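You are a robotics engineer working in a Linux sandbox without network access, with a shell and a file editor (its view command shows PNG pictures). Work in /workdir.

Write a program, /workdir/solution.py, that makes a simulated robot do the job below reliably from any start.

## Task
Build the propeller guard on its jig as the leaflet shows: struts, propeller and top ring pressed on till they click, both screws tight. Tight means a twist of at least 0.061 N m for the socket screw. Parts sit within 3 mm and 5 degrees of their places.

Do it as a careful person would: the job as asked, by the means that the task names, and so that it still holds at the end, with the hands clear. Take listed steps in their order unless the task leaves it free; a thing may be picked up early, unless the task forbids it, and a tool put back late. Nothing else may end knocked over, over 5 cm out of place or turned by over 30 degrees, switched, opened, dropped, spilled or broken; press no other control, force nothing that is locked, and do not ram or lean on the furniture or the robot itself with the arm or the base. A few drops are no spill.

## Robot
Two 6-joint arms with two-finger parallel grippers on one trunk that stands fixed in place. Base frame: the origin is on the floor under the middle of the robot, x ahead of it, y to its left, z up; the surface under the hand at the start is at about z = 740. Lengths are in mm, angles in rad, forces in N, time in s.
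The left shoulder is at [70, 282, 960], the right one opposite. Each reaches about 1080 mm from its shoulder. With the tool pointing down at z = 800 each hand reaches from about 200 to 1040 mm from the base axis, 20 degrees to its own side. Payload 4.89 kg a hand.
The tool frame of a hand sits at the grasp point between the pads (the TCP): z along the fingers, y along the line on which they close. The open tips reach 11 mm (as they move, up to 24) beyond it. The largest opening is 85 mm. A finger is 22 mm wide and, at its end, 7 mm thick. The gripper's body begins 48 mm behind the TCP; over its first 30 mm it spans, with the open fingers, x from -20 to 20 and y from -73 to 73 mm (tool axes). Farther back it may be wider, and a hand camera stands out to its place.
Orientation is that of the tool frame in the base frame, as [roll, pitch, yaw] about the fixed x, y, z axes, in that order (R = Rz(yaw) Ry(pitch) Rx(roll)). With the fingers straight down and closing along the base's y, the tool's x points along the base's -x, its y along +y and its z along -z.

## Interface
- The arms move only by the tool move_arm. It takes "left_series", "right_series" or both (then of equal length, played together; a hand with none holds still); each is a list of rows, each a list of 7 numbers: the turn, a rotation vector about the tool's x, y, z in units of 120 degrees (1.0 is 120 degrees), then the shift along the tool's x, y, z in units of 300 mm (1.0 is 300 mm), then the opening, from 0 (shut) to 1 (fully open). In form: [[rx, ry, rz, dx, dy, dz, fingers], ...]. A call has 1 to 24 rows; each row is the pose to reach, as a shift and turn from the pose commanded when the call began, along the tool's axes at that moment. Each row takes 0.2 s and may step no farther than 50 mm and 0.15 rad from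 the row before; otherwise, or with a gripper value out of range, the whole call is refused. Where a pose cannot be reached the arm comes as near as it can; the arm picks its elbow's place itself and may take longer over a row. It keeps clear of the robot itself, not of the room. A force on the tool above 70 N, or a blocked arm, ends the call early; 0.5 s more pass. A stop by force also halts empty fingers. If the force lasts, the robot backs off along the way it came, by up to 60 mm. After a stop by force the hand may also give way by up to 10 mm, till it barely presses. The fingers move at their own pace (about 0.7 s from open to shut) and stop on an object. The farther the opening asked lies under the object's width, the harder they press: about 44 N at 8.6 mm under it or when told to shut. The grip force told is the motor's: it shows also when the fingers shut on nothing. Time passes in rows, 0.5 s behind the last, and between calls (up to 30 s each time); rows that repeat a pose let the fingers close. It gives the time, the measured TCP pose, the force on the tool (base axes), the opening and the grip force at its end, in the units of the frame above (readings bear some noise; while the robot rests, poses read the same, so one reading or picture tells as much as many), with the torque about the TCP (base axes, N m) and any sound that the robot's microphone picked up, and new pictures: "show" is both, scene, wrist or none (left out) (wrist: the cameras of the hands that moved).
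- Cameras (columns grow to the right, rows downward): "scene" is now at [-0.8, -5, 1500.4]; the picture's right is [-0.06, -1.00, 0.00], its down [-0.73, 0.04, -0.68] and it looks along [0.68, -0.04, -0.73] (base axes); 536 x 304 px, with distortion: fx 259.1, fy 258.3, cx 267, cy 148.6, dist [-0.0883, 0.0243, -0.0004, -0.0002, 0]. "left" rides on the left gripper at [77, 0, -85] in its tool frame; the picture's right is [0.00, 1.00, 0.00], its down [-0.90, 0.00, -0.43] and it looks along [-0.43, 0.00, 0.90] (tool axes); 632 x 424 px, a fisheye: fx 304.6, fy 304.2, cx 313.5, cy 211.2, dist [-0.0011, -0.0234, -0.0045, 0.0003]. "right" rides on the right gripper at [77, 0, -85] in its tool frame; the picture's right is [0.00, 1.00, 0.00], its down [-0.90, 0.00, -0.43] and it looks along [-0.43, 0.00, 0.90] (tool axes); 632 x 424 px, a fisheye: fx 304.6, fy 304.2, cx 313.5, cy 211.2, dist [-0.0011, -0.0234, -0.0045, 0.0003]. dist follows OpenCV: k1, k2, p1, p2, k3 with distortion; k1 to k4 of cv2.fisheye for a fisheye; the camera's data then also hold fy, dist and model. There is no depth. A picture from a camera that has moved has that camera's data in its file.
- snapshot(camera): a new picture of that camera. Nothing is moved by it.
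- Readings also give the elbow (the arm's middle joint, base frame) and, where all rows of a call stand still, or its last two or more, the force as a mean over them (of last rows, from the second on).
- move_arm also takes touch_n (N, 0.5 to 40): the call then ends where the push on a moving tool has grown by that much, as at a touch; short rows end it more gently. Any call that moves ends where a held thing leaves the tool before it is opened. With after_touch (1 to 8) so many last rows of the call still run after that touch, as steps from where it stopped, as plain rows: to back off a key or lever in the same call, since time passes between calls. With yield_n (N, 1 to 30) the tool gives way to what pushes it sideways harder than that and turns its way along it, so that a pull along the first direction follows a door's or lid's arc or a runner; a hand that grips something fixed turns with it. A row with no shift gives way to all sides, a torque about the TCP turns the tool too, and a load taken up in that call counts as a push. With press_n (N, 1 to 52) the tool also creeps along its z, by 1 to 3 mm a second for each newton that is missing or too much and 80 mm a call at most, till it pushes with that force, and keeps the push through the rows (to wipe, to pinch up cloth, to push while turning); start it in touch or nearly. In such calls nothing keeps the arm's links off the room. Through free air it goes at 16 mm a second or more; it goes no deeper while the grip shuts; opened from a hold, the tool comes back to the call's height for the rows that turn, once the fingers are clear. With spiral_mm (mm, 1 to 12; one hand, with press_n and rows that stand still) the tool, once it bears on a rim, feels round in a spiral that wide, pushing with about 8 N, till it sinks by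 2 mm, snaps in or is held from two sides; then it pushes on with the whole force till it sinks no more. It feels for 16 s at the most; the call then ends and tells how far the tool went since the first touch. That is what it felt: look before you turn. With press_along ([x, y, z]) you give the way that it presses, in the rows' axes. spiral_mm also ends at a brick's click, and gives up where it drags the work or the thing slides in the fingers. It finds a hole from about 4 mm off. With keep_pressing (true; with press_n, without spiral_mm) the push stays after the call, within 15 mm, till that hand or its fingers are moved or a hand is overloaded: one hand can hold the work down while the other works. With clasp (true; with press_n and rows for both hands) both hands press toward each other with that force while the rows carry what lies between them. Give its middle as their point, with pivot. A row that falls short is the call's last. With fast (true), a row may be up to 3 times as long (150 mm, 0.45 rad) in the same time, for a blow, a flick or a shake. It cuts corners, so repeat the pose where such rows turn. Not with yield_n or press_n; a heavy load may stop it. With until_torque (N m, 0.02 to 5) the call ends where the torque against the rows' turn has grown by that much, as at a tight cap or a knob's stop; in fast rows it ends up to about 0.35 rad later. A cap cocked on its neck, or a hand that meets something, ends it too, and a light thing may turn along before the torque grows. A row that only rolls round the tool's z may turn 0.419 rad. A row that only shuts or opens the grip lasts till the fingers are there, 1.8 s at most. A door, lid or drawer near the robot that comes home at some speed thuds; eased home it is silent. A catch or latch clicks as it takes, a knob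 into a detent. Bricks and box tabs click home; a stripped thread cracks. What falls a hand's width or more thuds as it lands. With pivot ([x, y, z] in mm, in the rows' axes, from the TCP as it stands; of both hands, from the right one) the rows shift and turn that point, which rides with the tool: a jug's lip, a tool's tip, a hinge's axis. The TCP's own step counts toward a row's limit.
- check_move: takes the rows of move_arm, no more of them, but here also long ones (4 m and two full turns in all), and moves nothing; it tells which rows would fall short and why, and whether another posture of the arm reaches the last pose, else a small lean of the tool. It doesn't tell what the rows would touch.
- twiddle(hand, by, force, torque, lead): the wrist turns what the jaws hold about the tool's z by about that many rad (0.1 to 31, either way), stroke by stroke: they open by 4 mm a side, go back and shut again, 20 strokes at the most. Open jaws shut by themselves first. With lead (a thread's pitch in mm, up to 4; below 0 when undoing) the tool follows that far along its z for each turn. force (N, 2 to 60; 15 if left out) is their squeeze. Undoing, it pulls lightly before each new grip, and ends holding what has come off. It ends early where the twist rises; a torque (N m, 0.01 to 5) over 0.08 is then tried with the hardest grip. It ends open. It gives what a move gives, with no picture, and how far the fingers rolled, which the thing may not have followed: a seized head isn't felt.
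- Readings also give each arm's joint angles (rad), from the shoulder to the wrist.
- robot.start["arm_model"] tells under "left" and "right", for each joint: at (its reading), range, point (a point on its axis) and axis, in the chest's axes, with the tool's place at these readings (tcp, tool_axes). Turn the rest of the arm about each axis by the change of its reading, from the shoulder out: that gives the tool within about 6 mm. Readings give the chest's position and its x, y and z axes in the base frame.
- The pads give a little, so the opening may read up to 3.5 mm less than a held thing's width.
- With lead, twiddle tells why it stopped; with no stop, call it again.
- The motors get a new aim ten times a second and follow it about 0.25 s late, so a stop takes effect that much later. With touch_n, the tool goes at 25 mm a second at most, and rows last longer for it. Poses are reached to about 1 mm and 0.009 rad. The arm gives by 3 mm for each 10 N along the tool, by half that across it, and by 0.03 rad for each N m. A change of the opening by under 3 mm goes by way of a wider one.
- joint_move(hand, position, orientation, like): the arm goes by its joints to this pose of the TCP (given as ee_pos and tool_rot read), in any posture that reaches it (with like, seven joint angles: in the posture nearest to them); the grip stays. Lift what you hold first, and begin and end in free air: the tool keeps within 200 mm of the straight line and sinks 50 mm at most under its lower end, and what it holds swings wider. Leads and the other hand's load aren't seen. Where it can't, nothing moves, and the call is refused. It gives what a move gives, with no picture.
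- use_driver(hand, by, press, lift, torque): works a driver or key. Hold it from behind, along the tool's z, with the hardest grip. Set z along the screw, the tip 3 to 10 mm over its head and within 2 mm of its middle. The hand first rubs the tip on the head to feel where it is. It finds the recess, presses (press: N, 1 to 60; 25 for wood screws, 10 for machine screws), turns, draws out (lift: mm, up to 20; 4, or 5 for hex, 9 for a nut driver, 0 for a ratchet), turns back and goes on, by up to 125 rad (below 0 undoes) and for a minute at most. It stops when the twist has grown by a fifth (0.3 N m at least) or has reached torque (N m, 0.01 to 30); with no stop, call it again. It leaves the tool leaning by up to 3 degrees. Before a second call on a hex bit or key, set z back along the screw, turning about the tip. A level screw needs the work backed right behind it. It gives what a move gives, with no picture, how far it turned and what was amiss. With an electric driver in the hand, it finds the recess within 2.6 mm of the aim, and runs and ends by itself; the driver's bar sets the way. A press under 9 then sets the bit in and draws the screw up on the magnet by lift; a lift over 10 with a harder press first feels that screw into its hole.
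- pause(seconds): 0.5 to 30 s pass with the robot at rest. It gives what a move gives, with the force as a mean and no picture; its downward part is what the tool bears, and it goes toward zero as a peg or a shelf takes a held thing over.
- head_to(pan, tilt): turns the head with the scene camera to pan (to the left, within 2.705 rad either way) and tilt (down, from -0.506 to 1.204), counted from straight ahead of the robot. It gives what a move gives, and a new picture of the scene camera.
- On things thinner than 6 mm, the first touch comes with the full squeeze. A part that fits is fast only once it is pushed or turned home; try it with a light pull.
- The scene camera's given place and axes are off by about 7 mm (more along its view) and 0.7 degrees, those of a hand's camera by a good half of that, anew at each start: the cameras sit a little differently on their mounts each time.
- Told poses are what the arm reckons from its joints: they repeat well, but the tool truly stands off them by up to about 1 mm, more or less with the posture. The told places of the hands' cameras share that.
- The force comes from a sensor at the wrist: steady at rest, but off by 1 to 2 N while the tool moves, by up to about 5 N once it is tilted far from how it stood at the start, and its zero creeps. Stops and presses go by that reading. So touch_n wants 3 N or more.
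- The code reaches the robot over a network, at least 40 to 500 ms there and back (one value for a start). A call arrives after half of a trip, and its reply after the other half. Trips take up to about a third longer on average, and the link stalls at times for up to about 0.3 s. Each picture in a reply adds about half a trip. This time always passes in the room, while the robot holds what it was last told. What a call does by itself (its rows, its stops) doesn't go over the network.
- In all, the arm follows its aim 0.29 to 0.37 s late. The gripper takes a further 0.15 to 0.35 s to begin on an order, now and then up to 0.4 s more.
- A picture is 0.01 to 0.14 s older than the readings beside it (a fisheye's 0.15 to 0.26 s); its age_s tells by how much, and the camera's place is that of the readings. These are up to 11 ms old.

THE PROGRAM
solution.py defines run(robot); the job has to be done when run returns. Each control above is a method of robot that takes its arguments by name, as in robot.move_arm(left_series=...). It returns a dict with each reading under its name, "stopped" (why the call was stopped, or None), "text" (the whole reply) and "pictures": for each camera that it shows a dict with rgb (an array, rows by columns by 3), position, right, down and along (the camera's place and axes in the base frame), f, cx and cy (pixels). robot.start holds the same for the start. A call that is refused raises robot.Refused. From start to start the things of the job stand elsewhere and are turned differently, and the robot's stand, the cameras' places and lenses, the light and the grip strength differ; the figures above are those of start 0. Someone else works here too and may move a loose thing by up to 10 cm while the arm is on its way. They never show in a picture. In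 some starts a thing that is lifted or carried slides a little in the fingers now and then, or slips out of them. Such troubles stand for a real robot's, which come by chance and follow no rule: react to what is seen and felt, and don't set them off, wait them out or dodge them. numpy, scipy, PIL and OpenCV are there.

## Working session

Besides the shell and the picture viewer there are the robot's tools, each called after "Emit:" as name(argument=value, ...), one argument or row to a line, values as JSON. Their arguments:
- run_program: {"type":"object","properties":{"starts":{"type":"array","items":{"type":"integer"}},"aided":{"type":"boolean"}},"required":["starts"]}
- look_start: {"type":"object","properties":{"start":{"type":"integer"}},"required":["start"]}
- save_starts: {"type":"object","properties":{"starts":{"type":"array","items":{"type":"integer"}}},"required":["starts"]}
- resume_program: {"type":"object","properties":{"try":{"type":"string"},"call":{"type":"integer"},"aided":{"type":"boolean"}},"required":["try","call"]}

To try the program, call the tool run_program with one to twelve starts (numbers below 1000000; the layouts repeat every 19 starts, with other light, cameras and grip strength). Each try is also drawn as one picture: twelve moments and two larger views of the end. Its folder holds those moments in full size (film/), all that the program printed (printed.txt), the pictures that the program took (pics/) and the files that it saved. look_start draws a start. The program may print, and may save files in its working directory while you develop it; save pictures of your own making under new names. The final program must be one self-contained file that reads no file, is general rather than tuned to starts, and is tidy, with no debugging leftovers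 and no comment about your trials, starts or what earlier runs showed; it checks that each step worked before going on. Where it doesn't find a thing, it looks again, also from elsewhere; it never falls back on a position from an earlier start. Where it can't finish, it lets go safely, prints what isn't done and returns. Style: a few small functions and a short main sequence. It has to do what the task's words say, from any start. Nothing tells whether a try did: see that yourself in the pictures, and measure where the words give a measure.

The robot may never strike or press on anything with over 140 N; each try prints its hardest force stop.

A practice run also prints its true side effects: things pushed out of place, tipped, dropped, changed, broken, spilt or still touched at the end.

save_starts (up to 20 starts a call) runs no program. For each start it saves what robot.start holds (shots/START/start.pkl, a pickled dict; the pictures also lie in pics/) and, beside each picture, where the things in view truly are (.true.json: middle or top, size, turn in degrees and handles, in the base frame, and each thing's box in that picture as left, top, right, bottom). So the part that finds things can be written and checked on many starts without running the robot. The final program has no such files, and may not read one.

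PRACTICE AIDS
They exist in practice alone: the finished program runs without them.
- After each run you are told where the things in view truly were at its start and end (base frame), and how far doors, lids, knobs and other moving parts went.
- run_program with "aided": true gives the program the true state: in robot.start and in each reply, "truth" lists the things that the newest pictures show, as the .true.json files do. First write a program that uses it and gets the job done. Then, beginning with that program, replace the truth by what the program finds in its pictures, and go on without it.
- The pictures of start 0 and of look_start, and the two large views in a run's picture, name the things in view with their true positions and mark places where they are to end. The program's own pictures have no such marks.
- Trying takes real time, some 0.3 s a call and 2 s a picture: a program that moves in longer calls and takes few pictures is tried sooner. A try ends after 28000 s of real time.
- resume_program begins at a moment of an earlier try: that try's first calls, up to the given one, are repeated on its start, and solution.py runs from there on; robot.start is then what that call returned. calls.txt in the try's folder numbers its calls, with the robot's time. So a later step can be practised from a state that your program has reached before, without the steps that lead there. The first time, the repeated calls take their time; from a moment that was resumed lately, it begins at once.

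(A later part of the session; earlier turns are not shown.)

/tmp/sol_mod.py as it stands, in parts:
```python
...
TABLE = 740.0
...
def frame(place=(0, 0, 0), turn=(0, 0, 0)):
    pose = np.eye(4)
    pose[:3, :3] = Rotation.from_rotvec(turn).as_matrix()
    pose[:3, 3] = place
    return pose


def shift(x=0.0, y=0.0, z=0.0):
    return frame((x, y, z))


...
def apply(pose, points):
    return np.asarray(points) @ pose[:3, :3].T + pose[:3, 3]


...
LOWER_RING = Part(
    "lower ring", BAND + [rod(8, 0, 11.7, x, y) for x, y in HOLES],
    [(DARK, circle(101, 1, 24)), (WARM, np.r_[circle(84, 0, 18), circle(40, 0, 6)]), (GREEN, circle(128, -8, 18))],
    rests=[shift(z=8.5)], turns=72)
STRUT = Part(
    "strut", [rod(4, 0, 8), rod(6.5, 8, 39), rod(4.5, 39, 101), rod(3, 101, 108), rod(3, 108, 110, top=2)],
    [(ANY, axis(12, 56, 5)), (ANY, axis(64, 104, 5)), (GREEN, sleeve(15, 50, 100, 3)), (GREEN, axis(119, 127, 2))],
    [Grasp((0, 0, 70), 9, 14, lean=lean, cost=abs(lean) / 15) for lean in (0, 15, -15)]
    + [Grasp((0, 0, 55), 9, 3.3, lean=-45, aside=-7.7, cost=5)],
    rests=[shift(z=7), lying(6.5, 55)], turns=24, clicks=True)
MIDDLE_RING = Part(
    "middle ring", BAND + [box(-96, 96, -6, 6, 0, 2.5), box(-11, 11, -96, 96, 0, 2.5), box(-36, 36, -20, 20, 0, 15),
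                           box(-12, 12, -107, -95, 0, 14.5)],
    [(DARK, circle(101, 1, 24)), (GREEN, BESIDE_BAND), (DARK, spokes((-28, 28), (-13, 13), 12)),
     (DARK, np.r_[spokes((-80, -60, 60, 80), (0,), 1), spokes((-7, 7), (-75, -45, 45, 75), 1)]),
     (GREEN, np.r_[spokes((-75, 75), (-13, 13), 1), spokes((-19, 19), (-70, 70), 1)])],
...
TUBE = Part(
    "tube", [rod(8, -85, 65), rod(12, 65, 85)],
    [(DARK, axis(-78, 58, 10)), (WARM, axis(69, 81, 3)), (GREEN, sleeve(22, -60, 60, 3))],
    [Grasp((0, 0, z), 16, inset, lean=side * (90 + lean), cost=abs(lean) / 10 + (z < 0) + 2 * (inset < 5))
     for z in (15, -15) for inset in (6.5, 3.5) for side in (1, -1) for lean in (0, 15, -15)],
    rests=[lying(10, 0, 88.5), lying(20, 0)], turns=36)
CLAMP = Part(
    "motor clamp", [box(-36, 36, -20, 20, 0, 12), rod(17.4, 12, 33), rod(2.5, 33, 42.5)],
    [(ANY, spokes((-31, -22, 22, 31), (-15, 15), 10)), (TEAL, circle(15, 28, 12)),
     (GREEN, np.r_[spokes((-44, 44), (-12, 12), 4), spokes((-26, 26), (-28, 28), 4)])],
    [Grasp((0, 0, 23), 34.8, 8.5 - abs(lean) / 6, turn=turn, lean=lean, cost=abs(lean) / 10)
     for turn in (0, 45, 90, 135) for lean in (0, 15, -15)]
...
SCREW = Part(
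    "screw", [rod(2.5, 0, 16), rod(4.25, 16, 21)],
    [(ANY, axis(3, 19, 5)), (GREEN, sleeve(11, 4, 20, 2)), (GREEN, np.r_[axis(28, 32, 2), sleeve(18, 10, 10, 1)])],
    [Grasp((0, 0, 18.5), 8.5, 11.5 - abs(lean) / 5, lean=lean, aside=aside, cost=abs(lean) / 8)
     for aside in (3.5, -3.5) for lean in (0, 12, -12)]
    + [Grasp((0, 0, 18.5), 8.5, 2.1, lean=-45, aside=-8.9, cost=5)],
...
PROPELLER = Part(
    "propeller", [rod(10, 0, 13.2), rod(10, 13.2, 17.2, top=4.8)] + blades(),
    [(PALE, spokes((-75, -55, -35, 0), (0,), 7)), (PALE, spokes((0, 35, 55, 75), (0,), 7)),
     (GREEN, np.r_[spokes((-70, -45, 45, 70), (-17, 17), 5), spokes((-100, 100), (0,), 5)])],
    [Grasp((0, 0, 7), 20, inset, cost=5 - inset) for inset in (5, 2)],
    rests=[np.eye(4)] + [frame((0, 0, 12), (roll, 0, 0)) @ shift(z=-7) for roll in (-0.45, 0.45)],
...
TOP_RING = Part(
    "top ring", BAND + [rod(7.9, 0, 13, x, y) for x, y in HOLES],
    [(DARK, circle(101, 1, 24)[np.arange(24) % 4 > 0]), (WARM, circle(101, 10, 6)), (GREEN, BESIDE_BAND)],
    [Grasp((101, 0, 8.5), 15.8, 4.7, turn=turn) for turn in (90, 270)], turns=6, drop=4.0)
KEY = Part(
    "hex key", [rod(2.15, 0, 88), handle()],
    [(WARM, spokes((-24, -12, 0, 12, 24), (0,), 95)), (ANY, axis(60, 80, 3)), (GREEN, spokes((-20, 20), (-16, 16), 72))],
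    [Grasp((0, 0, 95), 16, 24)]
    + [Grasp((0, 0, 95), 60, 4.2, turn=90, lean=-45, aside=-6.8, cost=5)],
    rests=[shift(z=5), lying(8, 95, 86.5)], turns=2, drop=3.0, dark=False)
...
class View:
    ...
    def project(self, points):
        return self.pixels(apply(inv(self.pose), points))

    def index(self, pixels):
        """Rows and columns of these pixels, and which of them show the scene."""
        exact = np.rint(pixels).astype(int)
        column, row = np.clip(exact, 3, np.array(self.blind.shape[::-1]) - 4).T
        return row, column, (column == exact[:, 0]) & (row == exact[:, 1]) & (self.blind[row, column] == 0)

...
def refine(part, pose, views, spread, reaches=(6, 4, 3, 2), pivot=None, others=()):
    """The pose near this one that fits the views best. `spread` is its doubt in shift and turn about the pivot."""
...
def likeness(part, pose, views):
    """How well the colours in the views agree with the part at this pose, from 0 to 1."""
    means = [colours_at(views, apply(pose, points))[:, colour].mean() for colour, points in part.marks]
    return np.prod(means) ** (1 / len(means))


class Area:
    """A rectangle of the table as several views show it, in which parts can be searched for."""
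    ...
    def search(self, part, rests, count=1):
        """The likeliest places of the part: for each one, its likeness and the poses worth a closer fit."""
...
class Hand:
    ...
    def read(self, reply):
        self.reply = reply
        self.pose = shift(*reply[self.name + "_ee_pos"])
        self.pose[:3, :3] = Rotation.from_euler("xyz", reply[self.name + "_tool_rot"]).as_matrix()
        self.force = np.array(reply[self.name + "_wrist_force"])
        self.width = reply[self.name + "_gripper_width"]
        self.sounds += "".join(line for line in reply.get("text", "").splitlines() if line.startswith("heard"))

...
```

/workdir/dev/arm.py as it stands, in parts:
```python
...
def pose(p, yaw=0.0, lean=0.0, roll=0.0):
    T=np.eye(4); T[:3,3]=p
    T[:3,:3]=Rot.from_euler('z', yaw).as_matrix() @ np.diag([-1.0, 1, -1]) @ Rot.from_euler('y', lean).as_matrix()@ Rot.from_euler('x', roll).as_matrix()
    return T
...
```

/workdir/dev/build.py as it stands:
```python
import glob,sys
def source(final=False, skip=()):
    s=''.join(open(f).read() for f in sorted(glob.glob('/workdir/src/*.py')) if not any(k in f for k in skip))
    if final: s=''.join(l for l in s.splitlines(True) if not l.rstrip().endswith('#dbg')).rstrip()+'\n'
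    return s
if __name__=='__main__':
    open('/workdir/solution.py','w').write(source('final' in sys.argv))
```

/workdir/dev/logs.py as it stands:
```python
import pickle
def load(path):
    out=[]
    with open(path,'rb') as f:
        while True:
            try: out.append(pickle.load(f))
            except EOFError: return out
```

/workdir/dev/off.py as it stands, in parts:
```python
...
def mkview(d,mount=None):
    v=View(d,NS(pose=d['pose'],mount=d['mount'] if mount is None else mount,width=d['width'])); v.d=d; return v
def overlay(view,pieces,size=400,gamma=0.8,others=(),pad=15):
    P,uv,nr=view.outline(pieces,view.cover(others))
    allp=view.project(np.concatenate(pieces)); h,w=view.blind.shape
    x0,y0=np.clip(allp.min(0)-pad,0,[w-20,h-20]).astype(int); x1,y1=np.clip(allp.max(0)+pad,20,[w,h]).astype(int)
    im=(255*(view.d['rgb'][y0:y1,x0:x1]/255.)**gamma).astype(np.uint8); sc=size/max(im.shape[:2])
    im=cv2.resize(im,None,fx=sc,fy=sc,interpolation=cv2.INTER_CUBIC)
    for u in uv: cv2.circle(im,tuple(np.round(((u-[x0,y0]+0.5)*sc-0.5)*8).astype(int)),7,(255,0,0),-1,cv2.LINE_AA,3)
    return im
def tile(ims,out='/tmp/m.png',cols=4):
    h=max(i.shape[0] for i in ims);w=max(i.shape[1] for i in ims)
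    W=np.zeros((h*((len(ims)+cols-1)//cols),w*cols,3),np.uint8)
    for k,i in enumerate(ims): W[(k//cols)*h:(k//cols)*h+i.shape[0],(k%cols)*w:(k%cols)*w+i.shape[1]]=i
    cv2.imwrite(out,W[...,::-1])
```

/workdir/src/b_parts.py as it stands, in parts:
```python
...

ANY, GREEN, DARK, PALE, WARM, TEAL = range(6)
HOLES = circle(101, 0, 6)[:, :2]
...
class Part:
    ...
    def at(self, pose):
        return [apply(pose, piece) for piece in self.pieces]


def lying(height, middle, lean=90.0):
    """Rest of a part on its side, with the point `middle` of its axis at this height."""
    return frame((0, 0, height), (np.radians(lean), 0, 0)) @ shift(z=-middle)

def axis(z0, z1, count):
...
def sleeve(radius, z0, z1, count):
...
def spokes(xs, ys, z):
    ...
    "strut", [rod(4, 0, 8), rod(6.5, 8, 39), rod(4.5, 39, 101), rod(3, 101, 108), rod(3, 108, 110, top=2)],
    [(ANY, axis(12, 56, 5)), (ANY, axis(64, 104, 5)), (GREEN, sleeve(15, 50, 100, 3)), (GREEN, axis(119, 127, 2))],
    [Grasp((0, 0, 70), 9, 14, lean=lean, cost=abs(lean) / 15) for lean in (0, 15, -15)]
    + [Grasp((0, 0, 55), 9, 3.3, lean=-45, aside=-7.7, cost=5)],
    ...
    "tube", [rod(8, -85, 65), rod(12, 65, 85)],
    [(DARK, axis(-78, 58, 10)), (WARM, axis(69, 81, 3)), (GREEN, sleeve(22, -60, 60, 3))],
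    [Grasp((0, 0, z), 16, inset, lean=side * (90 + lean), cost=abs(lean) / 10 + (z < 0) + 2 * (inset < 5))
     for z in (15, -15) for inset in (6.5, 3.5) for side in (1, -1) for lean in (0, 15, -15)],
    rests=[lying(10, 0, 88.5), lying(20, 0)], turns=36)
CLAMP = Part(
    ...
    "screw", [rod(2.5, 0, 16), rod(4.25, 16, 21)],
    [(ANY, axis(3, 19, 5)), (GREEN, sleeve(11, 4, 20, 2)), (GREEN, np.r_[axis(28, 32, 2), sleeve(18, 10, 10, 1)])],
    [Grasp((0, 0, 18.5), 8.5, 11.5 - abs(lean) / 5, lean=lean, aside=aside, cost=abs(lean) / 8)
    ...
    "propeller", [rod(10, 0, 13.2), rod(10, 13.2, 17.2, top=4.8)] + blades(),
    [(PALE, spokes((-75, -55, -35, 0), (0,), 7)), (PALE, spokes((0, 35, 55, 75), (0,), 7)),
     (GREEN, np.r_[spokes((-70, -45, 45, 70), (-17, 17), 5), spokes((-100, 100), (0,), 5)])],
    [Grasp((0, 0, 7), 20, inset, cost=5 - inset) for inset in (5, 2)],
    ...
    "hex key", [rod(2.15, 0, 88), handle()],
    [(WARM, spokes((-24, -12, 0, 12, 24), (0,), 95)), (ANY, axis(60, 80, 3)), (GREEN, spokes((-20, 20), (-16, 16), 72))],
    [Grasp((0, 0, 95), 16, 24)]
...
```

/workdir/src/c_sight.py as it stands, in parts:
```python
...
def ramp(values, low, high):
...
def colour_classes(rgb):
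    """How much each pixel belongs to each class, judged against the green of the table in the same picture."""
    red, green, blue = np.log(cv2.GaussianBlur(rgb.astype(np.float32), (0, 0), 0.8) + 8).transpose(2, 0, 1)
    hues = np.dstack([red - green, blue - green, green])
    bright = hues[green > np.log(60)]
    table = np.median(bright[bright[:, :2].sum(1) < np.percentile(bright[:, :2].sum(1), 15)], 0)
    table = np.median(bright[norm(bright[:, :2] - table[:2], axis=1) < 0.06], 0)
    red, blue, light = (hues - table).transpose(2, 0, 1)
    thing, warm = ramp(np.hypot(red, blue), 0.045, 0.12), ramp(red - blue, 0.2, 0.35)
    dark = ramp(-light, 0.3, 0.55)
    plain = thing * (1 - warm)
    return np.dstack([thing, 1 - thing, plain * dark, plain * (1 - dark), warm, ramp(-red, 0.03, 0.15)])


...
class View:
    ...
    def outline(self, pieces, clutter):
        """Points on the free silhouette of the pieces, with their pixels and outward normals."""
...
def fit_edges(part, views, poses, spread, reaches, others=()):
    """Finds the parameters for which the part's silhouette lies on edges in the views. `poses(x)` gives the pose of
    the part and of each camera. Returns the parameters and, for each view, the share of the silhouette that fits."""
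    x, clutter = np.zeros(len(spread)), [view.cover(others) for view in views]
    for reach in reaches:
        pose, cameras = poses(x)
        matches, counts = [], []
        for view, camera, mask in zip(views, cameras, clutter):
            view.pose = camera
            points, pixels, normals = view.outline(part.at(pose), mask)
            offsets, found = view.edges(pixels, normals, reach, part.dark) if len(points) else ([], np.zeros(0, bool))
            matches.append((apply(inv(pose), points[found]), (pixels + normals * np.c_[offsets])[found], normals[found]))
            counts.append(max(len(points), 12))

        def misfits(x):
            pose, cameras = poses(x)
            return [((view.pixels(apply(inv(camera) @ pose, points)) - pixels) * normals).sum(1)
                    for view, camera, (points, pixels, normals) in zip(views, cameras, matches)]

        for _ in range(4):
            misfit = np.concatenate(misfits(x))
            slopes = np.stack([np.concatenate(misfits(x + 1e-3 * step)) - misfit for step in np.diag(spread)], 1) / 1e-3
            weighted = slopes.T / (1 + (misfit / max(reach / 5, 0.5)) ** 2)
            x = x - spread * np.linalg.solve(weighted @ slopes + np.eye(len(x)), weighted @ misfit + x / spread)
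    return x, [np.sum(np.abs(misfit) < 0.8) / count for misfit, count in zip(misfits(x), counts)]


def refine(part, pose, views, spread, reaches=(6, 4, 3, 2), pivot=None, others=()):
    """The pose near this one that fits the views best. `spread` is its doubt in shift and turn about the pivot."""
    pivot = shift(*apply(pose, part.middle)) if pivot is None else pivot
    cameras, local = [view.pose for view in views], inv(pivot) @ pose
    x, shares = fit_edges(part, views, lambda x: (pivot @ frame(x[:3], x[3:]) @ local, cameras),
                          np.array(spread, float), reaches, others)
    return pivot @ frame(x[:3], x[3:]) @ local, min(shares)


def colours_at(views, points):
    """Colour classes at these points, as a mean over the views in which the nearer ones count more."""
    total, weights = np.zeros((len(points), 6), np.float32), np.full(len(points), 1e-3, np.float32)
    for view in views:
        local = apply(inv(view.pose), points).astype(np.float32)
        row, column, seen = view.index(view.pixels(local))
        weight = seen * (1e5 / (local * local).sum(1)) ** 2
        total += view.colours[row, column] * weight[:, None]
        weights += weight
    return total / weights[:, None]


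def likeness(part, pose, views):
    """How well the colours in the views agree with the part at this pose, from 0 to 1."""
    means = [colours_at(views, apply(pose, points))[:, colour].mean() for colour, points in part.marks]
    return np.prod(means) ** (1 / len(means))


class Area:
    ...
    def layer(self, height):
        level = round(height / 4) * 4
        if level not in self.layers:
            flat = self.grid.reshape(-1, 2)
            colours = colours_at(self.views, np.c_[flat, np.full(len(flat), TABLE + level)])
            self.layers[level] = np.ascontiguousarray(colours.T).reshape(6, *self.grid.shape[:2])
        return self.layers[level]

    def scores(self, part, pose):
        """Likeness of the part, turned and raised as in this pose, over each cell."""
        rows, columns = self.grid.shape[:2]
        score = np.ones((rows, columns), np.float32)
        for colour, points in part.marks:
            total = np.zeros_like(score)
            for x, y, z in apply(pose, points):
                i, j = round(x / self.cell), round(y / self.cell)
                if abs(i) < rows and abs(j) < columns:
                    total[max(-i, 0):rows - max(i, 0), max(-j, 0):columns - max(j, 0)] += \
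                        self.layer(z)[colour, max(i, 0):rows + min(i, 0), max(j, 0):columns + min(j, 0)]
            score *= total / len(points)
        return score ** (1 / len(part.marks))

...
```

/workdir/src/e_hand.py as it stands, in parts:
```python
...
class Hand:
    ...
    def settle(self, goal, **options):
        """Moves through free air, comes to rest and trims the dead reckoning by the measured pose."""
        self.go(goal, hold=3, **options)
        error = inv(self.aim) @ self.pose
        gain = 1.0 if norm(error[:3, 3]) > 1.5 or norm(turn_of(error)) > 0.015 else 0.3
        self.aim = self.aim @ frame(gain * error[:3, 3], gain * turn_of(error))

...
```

View /tmp/m.png

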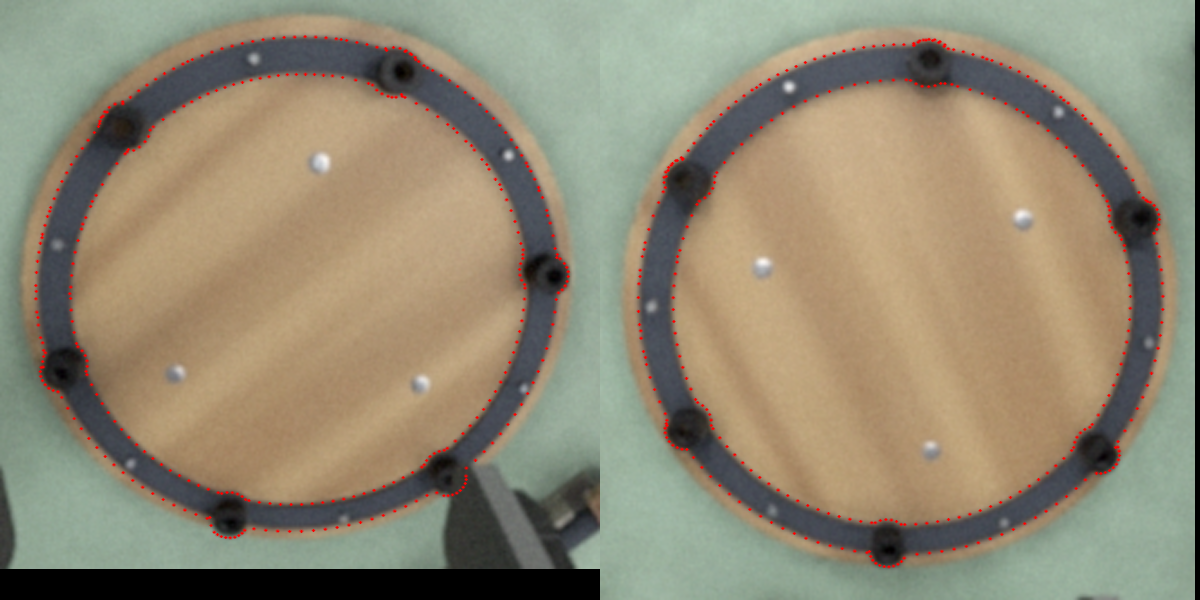

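```bash
cd /workdir && sed -i 's/self.go(goal, hold=3, \*\*options)/self.go(goal, hold=6, **options)/' src/e_hand.py && cat > dev/data.py <<'E'
from off import *
import glob,time
NAMES={'spoked middle ring':MIDDLE_RING,'carbon arm tube':TUBE,'motor clamp':CLAMP,'guard strut':STRUT,'socket screw':SCREW,'white propeller':PROPELLER,'top guard ring':TOP_RING,'red hex key':KEY,'lower guard ring':LOWER_RING}
def dataset(path):
    L=load(path); tr={}
    for d in L:
        for t in d['truth']:
            if t['name'] in NAMES: tr[(t['name'],tuple(t['centre']))]=t
    mounts={d['side']:d['mount'] for d in L}
    views=[mkview(d,mounts[d['side']]) for d in L]
    jig=[t['centre'] for t in tr.values() if 'lower' in t['name']][0]
    return views,np.array(jig[:2]),list(tr.values())
SETS=[p for p in sorted(glob.glob('/workdir/runs/02[01]_*/log.pkl')) if 'start31' not in p]
def err(part,pose,truth):
    c=apply(pose,part.middle)
    return min([norm(c-t['centre']) for t in truth if NAMES[t['name']] is part] or [999])
E
cat > dev/t3.py <<'E'
from data import *
def nearest(views,point,count=3):
    seen=[v for v in views if v.index(v.project([point]))[2][0]]
    return sorted(seen,key=lambda v:norm(v.pose[:3,3]-point))[:count]
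for p in SETS:
    views,c,truth=dataset(p); print(p)
    A=Area(views,c-(270,560),c+(230,560))
    for part in (STRUT,MIDDLE_RING,TUBE,CLAMP,SCREW,PROPELLER,TOP_RING,KEY):
        t=time.time(); out=[]
        for s,ps in A.search(part,part.rests[:1] if part in (STRUT,SCREW,KEY,CLAMP) else part.rests,{STRUT:8,SCREW:5}.get(part,3)):
            best=[]
            for q in ps:
                vs=nearest(views,apply(q,part.middle))
                if not vs: continue
                q,sh=refine(part,q,vs,[4,4,2,.03,.03,.1])
                best.append((sh,likeness(part,q,vs),err(part,q,truth)))
            if best:
                b=max(best); out.append('%s%.2f/%.2f/%.2f%s'%('*' if b[2]<8 else '',s,b[1],b[0],'(%.0f)'%b[2] if b[2]<30 else ''))
        print('  %-11s'%part.name,' '.join(out),' t%.1f'%(time.time()-t))
E
cd dev && python t3.py | head -45
```

```text
/workdir/runs/020_start20/log.pkl
  strut       *0.90/0.90/0.65(1) *0.85/0.84/0.51(2) *0.84/0.86/0.22(0) *0.82/0.84/0.57(1) *0.80/0.87/0.60(2) *0.80/0.82/0.81(2) 0.78/0.76/0.13 0.76/0.60/0.26(26)  t5.0
  middle ring *0.95/0.93/0.88(3) 0.56/0.54/0.05(26) 0.56/0.51/0.08(25)  t2.0
  tube        *0.81/0.74/0.78(1) 0.76/0.78/0.14 0.75/0.75/0.14  t4.2
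  motor clamp *0.81/0.86/0.10(0) 0.49/0.52/0.36(26) 0.47/0.41/0.27(28)  t0.2
  screw       *0.95/0.98/0.42(2) *0.94/0.92/0.40(2) 0.80/0.83/0.25 0.78/0.79/0.25 0.75/0.70/0.29  t0.6
  propeller   *1.00/1.00/0.94(1) 0.91/0.88/0.34(17) 0.87/0.87/0.28  t0.9
  top ring    *0.98/0.98/0.81(1) 0.43/0.38/0.10 0.41/0.38/0.03  t0.6
  hex key     *0.88/0.84/0.46(2) 0.74/0.70/0.20 0.71/0.71/0.28(21)  t0.8
/workdir/runs/021_start19/log.pkl
  strut       *0.90/0.89/0.58(2) *0.85/0.87/0.21(1) *0.84/0.84/0.37(2) *0.81/0.83/0.55(1) *0.81/0.83/0.43(1) *0.79/0.86/0.60(1) 0.77/0.71/0.17(27) 0.76/0.70/0.15  t4.5
  middle ring *0.95/0.93/0.67(3) 0.57/0.52/0.05(21) 0.56/0.56/0.05(27)  t2.1
  tube        *0.81/0.73/0.53(0) 0.71/0.67/0.08 0.71/0.76/0.13  t3.9
  motor clamp *0.81/0.86/0.39(1) 0.48/0.42/0.12(27) 0.46/0.39/0.14(26)  t0.2
  screw       *0.95/0.93/0.47(1) *0.93/0.93/0.52(2) 0.81/0.88/0.33 0.79/0.83/0.14 0.79/0.72/0.42  t0.4
  propeller   *0.95/1.00/0.76(1) 0.86/0.84/0.33 0.84/0.79/0.28  t0.9
  top ring    *0.94/0.98/0.78(1) 0.42/0.08/0.29 0.41/0.37/0.09  t0.7
  hex key     *0.88/0.88/0.17(3) 0.77/0.83/0.25 0.74/0.66/0.25  t0.8
/workdir/runs/021_start21/log.pkl
  strut       *0.90/0.91/0.50(2) 0.86/0.82/0.04 *0.85/0.86/0.44(1) *0.83/0.83/0.30(0) *0.82/0.83/0.25(1) *0.80/0.84/0.51(3) *0.79/0.86/0.35(1) 0.77/0.86/0.20  t5.3
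  middle ring *0.96/0.93/0.83(3) 0.56/0.56/0.10(19) 0.56/0.55/0.08(27)  t2.2
  tube        *0.81/0.68/0.25(8) 0.77/0.79/0.12 0.76/0.76/0.17  t3.9
  motor clamp *0.80/0.78/0.44(3) 0.48/0.49/0.33(25) 0.44/0.42/0.19(26)  t0.2
  screw       *0.93/0.93/0.39(0) *0.93/0.90/0.32(1) 0.82/0.84/0.36 0.78/0.84/0.40 0.76/0.71/0.27  t0.5
  propeller   *0.94/0.93/0.79(0) 0.84/0.72/0.32 0.84/0.82/0.39(21)  t0.9
  top ring    *0.97/0.98/0.86(1) 0.43/0.38/0.15 0.42/0.40/0.03  t0.6
  hex key     *0.86/0.84/0.41(2) 0.81/0.80/0.22 0.73/0.68/0.16  t0.7
/workdir/runs/021_start24/log.pkl
  strut       *0.89/0.90/0.44(1) *0.83/0.82/0.29(2) *0.83/0.84/0.45(1) 0.80/0.65/0.16 *0.75/0.76/0.28(3) 0.73/0.71/0.16(26) 0.71/0.73/0.15(26) 0.71/0.76/0.08  t4.6
  middle ring *0.95/0.94/0.86(3) 0.58/0.56/0.07 0.58/0.56/0.06(29)  t2.0
  tube        *0.78/0.79/0.55(1) 0.76/0.74/0.14 0.75/0.79/0.11  t3.8
  motor clamp *0.82/0.83/0.36(2) 0.51/0.47/0.30(23) 0.48/0.43/0.28(25)  t0.2
  screw       *0.94/0.94/0.40(1) *0.85/0.88/0.29(1) 0.75/0.72/0.16 0.74/0.69/0.00 0.74/0.81/0.25  t0.6
  propeller   *0.96/0.97/0.97(1) 0.86/0.79/0.32(28) 0.84/0.79/0.36  t0.9
  top ring    *0.94/0.95/0.81(1) 0.43/0.36/0.14 0.43/0.34/0.08  t0.6
  hex key     *0.89/0.93/0.31(4) 0.77/0.73/0.04 0.71/0.63/0.15  t0.7
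/workdir/runs/021_start27/log.pkl
  strut       *0.88/0.85/0.63(1) *0.84/0.85/0.50(2) *0.84/0.88/0.45(1) *0.84/0.83/0.64(1) *0.81/0.83/0.78(1) *0.80/0.81/0.83(1) 0.80/0.73/0.13 0.78/0.72/0.14  t4.7
  middle ring *0.96/0.93/0.95(3) 0.57/0.57/0.08(23) 0.56/0.51/0.08(25)  t1.8
  tube        *0.90/0.78/0.55(7) 0.74/0.75/0.13 0.72/0.65/0.13  t3.5
  motor clamp *0.84/0.88/0.65(1) 0.47/0.38/0.20(27) 0.47/0.42/0.28(28)  t0.2
  screw       *0.94/0.95/0.42(1) *0.93/0.94/0.16(1) 0.81/0.80/0.15 0.80/0.77/0.40(29) 0.75/0.69/0.23  t0.4
  propeller   *1.00/1.00/0.91(0) 0.86/0.85/0.29 0.86/0.77/0.28  t0.9
  top ring    *0.95/0.96/0.79(1) 0.45/0.45/0.04 0.43/0.41/0.09  t0.6
  hex key     *0.88/0.89/0.30(2) 0.76/0.73/0.14 0.70/0.63/0.11  t0.7
```

```bash
cd /workdir && python - <<'E'
import re
p='src/b_parts.py'; s=open(p).read()
s=s.replace("ANY, GREEN, DARK, PALE, WARM, TEAL = range(6)","GREEN, ANY, DARK, PALE, WARM, TEAL, RED = range(7)")
s=s.replace("""[(DARK, axis(-78, 58, 10)), (WARM, axis(69, 81, 3)), (GREEN, sleeve(22, -60, 60, 3))],""",
"""[(DARK, axis(-78, 58, 10)), (WARM, axis(69, 81, 3)), (GREEN, sleeve(22, -60, 60, 3)), (DARK, axis(-82, 61, 2)),
     (GREEN, axis(-91, 93, 2))],""")
s=s.replace("rests=[lying(10, 0, 88.5), lying(20, 0)], turns=36)","rests=[lying(10, 0, 88.5), lying(20, 0)], turns=36, dark=False)")
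s=s.replace("""[(PALE, spokes((-75, -55, -35, 0), (0,), 7)), (PALE, spokes((0, 35, 55, 75), (0,), 7)),
     (GREEN, np.r_[spokes((-70, -45, 45, 70), (-17, 17), 5), spokes((-100, 100), (0,), 5)])],""",
"""[(PALE, spokes((-55, -35, 0, 35, 55), (0,), 6)), (PALE, spokes((-80, -70), (0,), 5)), (PALE, spokes((70, 80), (0,), 5)),
     (GREEN, spokes((-70, -45, 45, 70), (-17, 17), 5)), (GREEN, spokes((-95, 95), (0,), 5))],""")
s=s.replace("[(WARM, spokes((-24, -12, 0, 12, 24), (0,), 95)), (ANY, axis(60, 80, 3)), (GREEN, spokes((-20, 20), (-16, 16), 72))],",
"[(RED, spokes((-26, -13, 0, 13, 26), (0,), 95)), (ANY, axis(60, 80, 3)), (GREEN, spokes((-20, 20), (-16, 16), 72))],")
s=s.replace("[(ANY, axis(3, 19, 5)), (GREEN, sleeve(11, 4, 20, 2)), (GREEN, np.r_[axis(28, 32, 2), sleeve(18, 10, 10, 1)])],",
"[(ANY, axis(3, 11, 3)), (ANY, axis(16, 20, 2)), (GREEN, sleeve(9, 0, 16, 2)), (GREEN, axis(-8, 29, 2))],")
open(p,'w').write(s)
p='src/c_sight.py'; s=open(p).read()
s=s.replace("return np.dstack([thing, 1 - thing, plain * dark, plain * (1 - dark), warm, ramp(-red, 0.03, 0.15)])",
"""return np.dstack([1 - thing, thing, plain * dark, plain * (1 - dark), warm, ramp(-red, 0.03, 0.15),
                      ramp(red, 0.5, 0.9) * ramp(blue, -0.3, -0.1)])""")
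s=s.replace("np.zeros((len(points), 6), np.float32)","np.zeros((len(points), 7), np.float32)").replace(".reshape(6, *self.grid",".reshape(7, *self.grid")
s=s.replace('''    """Colour classes at these points, as a mean over the views in which the nearer ones count more."""''',
'''    """Colour classes at these points; near views count more. A thing has to show in most views, free room in some."""''')
s=s.replace("    return total / weights[:, None]\n","    means = total / weights[:, None]\n    return np.c_[np.minimum(1.5 * means[:, GREEN], 1), means[:, ANY:] ** 2]\n")
a=s.index("def refine("); b=s.index("def colours_at")
s=s[:a]+'''def refine(part, pose, views, spread, reaches=(6, 4, 3, 2), pivot=None, others=()):
    """The pose near this one that fits the views best, and the share of the silhouette that fits.
    `spread` is the doubt in shift and turn about the pivot; each camera may be off a little, too."""
    pivot = shift(*apply(pose, part.middle)) if pivot is None else pivot
    cameras, local = [view.pose for view in views], inv(pivot) @ pose

    def poses(x):
        return pivot @ frame(x[:3], x[3:6]) @ local, [shift(*d) @ c for d, c in zip(x[6:].reshape(-1, 3), cameras)]

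    play = 0.15 if len(views) > 1 else 1e-3
    x, shares = fit_edges(part, views, poses, np.r_[spread, [play] * 3 * len(views)], reaches, others)
    return poses(x)[0], np.mean(shares)


'''+s[b:]
s=s.replace("""            view.pose = camera
            points, pixels, normals = view.outline(part.at(pose), mask)
""","""            points, pixels, normals = view.outline(part.at(view.pose @ inv(camera) @ pose), mask)
            points = apply(camera @ inv(view.pose), points)
""")
open(p,'w').write(s)
E
cd dev && sed -i "s/out.append('%s%.2f\/%.2f\/%.2f%s'%('\*' if b\[2\]<8 else '',s,b\[1\],b\[0\],'(%.0f)'%b\[2\] if b\[2\]<30 else ''))/out.append('%s%d\/%d\/%d%s'%('*' if b[2]<8 else '',100*s,100*b[1],100*b[0],'(%.0f)'%b[2] if 3.5<b[2]<20 else ''))/; s/for part in (STRUT,MIDDLE_RING,TUBE,CLAMP,SCREW,PROPELLER,TOP_RING,KEY)/for part in (STRUT,TUBE,SCREW,PROPELLER,KEY)/; s/,' t%.1f'%(time.time()-t))/)/; s/SCREW:5}.get(part,3)/SCREW:4}.get(part,2)/" t3.py && python t3.py | sort -s -k1,1 | grep -v workdir
```

```text
  hex key     *95/90/62 65/59/32
  hex key     *93/97/38 65/61/27
  hex key     *93/92/58 64/61/30
  hex key     *94/97/54 60/62/32
  hex key     *94/97/51 63/75/37
  hex key     *91/76/47 63/55/37
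  hex key     *93/90/61 69/84/29
  propeller   *99/99/95 81/70/43
  propeller   *92/99/87 78/75/34
  propeller   *97/93/90 83/82/32
  propeller   *87/99/97 86/75/41
  propeller   *99/99/91 80/0/50
  propeller   *99/99/92 76/69/25
  propeller   *97/99/88 84/60/39
  screw       *93/81/59 *93/98/52 81/73/29 80/78/47
  screw       *92/82/50 *89/91/55 82/68/44 80/77/28
  screw       *91/86/64 *88/87/60 82/59/42 80/78/49
  screw       *96/94/51 83/73/53 *82/85/47 81/76/46
  screw       *92/97/48 *91/91/51 87/88/48 86/78/60
  screw       *95/97/52 *89/92/55 86/84/36 81/72/37
  screw       *93/96/73 86/76/57 83/69/55 81/77/40
  strut       *93/91/78 *88/89/77 88/81/25 *87/81/62 *86/85/63 *83/85/72 *83/81/80 78/75/22
  strut       *92/90/65 *88/87/64 *87/86/48 *87/81/53 86/82/23 *86/86/65 *83/83/53 80/79/23
  strut       *93/93/66 87/81/14 *85/85/55 *85/87/65 85/85/17 *85/82/46 *83/84/57 *83/84/59
  strut       *93/91/70 *89/88/50 87/73/30 *87/86/70 *81/79/40 *79/67/53 78/0/28 77/79/25
  strut       *91/82/79 *90/88/89 88/83/21 *87/86/60 *87/83/73 *85/84/66 *85/84/81 81/73/29
  strut       *94/87/68 *88/85/80 *87/85/53 85/84/22 *85/84/53 *84/84/64 *84/84/71 80/78/19
  strut       *93/89/64 *88/87/45 *88/83/52 *87/80/45 *87/85/59 *84/85/63 77/75/21 75/76/17
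  tube        *90/84/90 67/64/18
  tube        *89/83/76 67/69/20
  tube        *89/86/89 71/69/26
  tube        *88/79/77 77/62/33
  tube        *95/77/69(5) 78/80/27
  tube        *88/89/77 68/63/17
  tube        *96/94/97 70/68/20
```

```bash
cd /workdir/dev && cat > t4.py <<'E'
from data import *
def nearest(views,point,count=3):
    seen=[v for v in views if v.index(v.project([point]))[2][0]]
    return sorted(seen,key=lambda v:norm(v.pose[:3,3]-point))[:count]
ims=[]
for p in SETS[3:7]:
    views,c,truth=dataset(p)
    A=Area(views,c-(270,560),c+(230,560)); part=SCREW
    for s,ps in A.search(part,part.rests[:1],4):
        q=ps[0]; vs=nearest(views,apply(q,part.middle),2)
        q,sh=refine(part,q,vs,[3,3,.3,.01,.01,.01])
        ims+=[overlay(v,part.at(q),170,pad=12) for v in vs]
tile(ims,cols=8)
E
python t4.py
```

```text
(no output)
```

View /tmp/m.png

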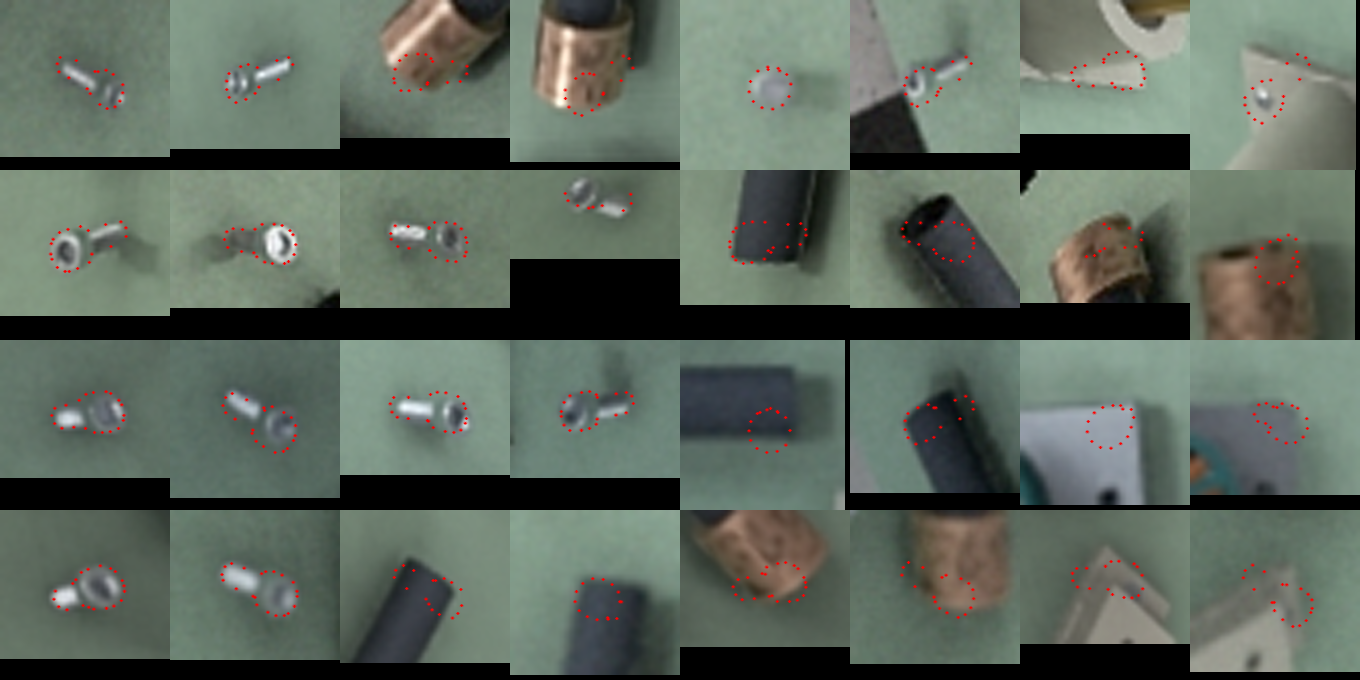

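```bash
cd /workdir && python - <<'E'
p='src/b_parts.py'; s=open(p).read()
s=s.replace("[(ANY, axis(3, 11, 3)), (ANY, axis(16, 20, 2)), (GREEN, sleeve(9, 0, 16, 2)), (GREEN, axis(-8, 29, 2))],",
"[(ANY, axis(4, 19, 6)), (GREEN, axis(-8, 29, 2))] + [(GREEN, sleeve(10, 2, 14, 2)[k::4][::2]) for k in range(4)]\n    + [(GREEN, sleeve(10, 2, 14, 2)[k::4][1::2]) for k in range(4)],")
s=s.replace("[(ANY, axis(4, 19, 6)), (GREEN, axis(-8, 29, 2))] + [(GREEN, sleeve(10, 2, 14, 2)[k::4][::2]) for k in range(4)]\n    + [(GREEN, sleeve(10, 2, 14, 2)[k::4][1::2]) for k in range(4)],",
"[(ANY, axis(4, 19, 6)), (GREEN, axis(-8, 29, 2))] + [(GREEN, sleeve(10, 2, 14, 2)[k::8]) for k in range(8)],")
s=s.replace("(GREEN, sleeve(15, 50, 100, 3)), (GREEN, axis(119, 127, 2))],","(GREEN, axis(119, 127, 2))]\n    + [(GREEN, sleeve(14, 50, 100, 3)[k::8]) for k in (0, 2, 4, 6)],")
open(p,'w').write(s)
p='src/c_sight.py'; s=open(p).read()
s=s.replace("    return np.prod(means) ** (1 / len(means))","    return np.prod(means) ** (1 / 3)").replace("return score ** (1 / len(part.marks))","return score ** (1 / 3)")
open(p,'w').write(s)
E
cd dev && sed -i "s/for part in (STRUT,TUBE,SCREW,PROPELLER,KEY)/for part in (STRUT,SCREW)/" t3.py && python t3.py | sort -s -k1,1 | grep -v workdir
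cat > t5.py <<'E'
from data import *
def carve(views, grid):
    spots=grid.reshape(-1,2); heights=np.zeros(len(spots)); solid=np.arange(len(spots))
    levels=np.r_[0:30:3,30:120:10,120:301:30]
    for low,high in zip(levels,levels[1:]):
        for view in views:
            row,column,seen=view.index(view.project(np.c_[spots[solid],np.full(len(solid),TABLE+low)]))
            solid=solid[~(seen&(view.colours[row,column,GREEN]>0.9))]
        heights[solid]=high
    return heights.reshape(grid.shape[:2])
ims=[]
for p in SETS[3:7]:
    views,c,truth=dataset(p)
    A=Area(views,c-(290,600),c+(290,600)); t=time.time()
    H=carve(views,A.grid); print(time.time()-t)
    ims.append(cv2.applyColorMap(np.clip(H*3.5,0,255).astype(np.uint8),cv2.COLORMAP_TURBO)[::-1,::-1,::-1])
tile(ims,cols=2)
E
python t5.py
```

```text
  screw       *94/72/59 *93/92/52 66/26/44 62/60/39
  screw       *92/71/50 *90/82/55 70/67/35 61/63/32
  screw       *95/86/64 *91/81/63 72/64/47 66/61/50
  screw       *98/74/51 *81/83/47 64/62/51 55/42/44
  screw       *95/72/51 *94/90/48 64/64/41 60/15/44
  screw       *94/85/52 *93/91/55 72/65/40 66/49/32
  screw       *92/85/73 72/65/24 61/68/44 56/13/37
  strut       *77/79/78 *73/72/77 *62/0/80 *61/26/63 *61/37/71 *59/27/61 51/55/23 51/44/10
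  strut       *77/74/63 *70/67/64 *66/0/65 *60/41/54 *59/10/50 *54/33/47 49/54/5 48/34/21
  strut       *69/73/62 *68/70/63 *62/37/61 *58/0/47 55/43/21 *53/28/58 *49/41/54 48/47/21
  strut       *80/76/70 *67/13/70 *66/43/50 *63/36/53 *60/0/34 54/17/21 51/43/30 50/26/22
  strut       *74/64/89 *71/61/82 *66/48/73 *66/47/81 *65/54/61 *60/34/66 54/32/31 53/57/32
  strut       *68/61/78 *68/64/67 *64/0/52 *63/14/65 *62/41/52 *61/28/68 51/51/15 46/35/21
  strut       *79/65/64 *72/55/59 *57/25/48 55/73/10 *55/26/63 *54/0/53 50/51/12 50/43/25
1.3763236999511719
1.290086030960083
1.211928129196167
1.5149657726287842
```

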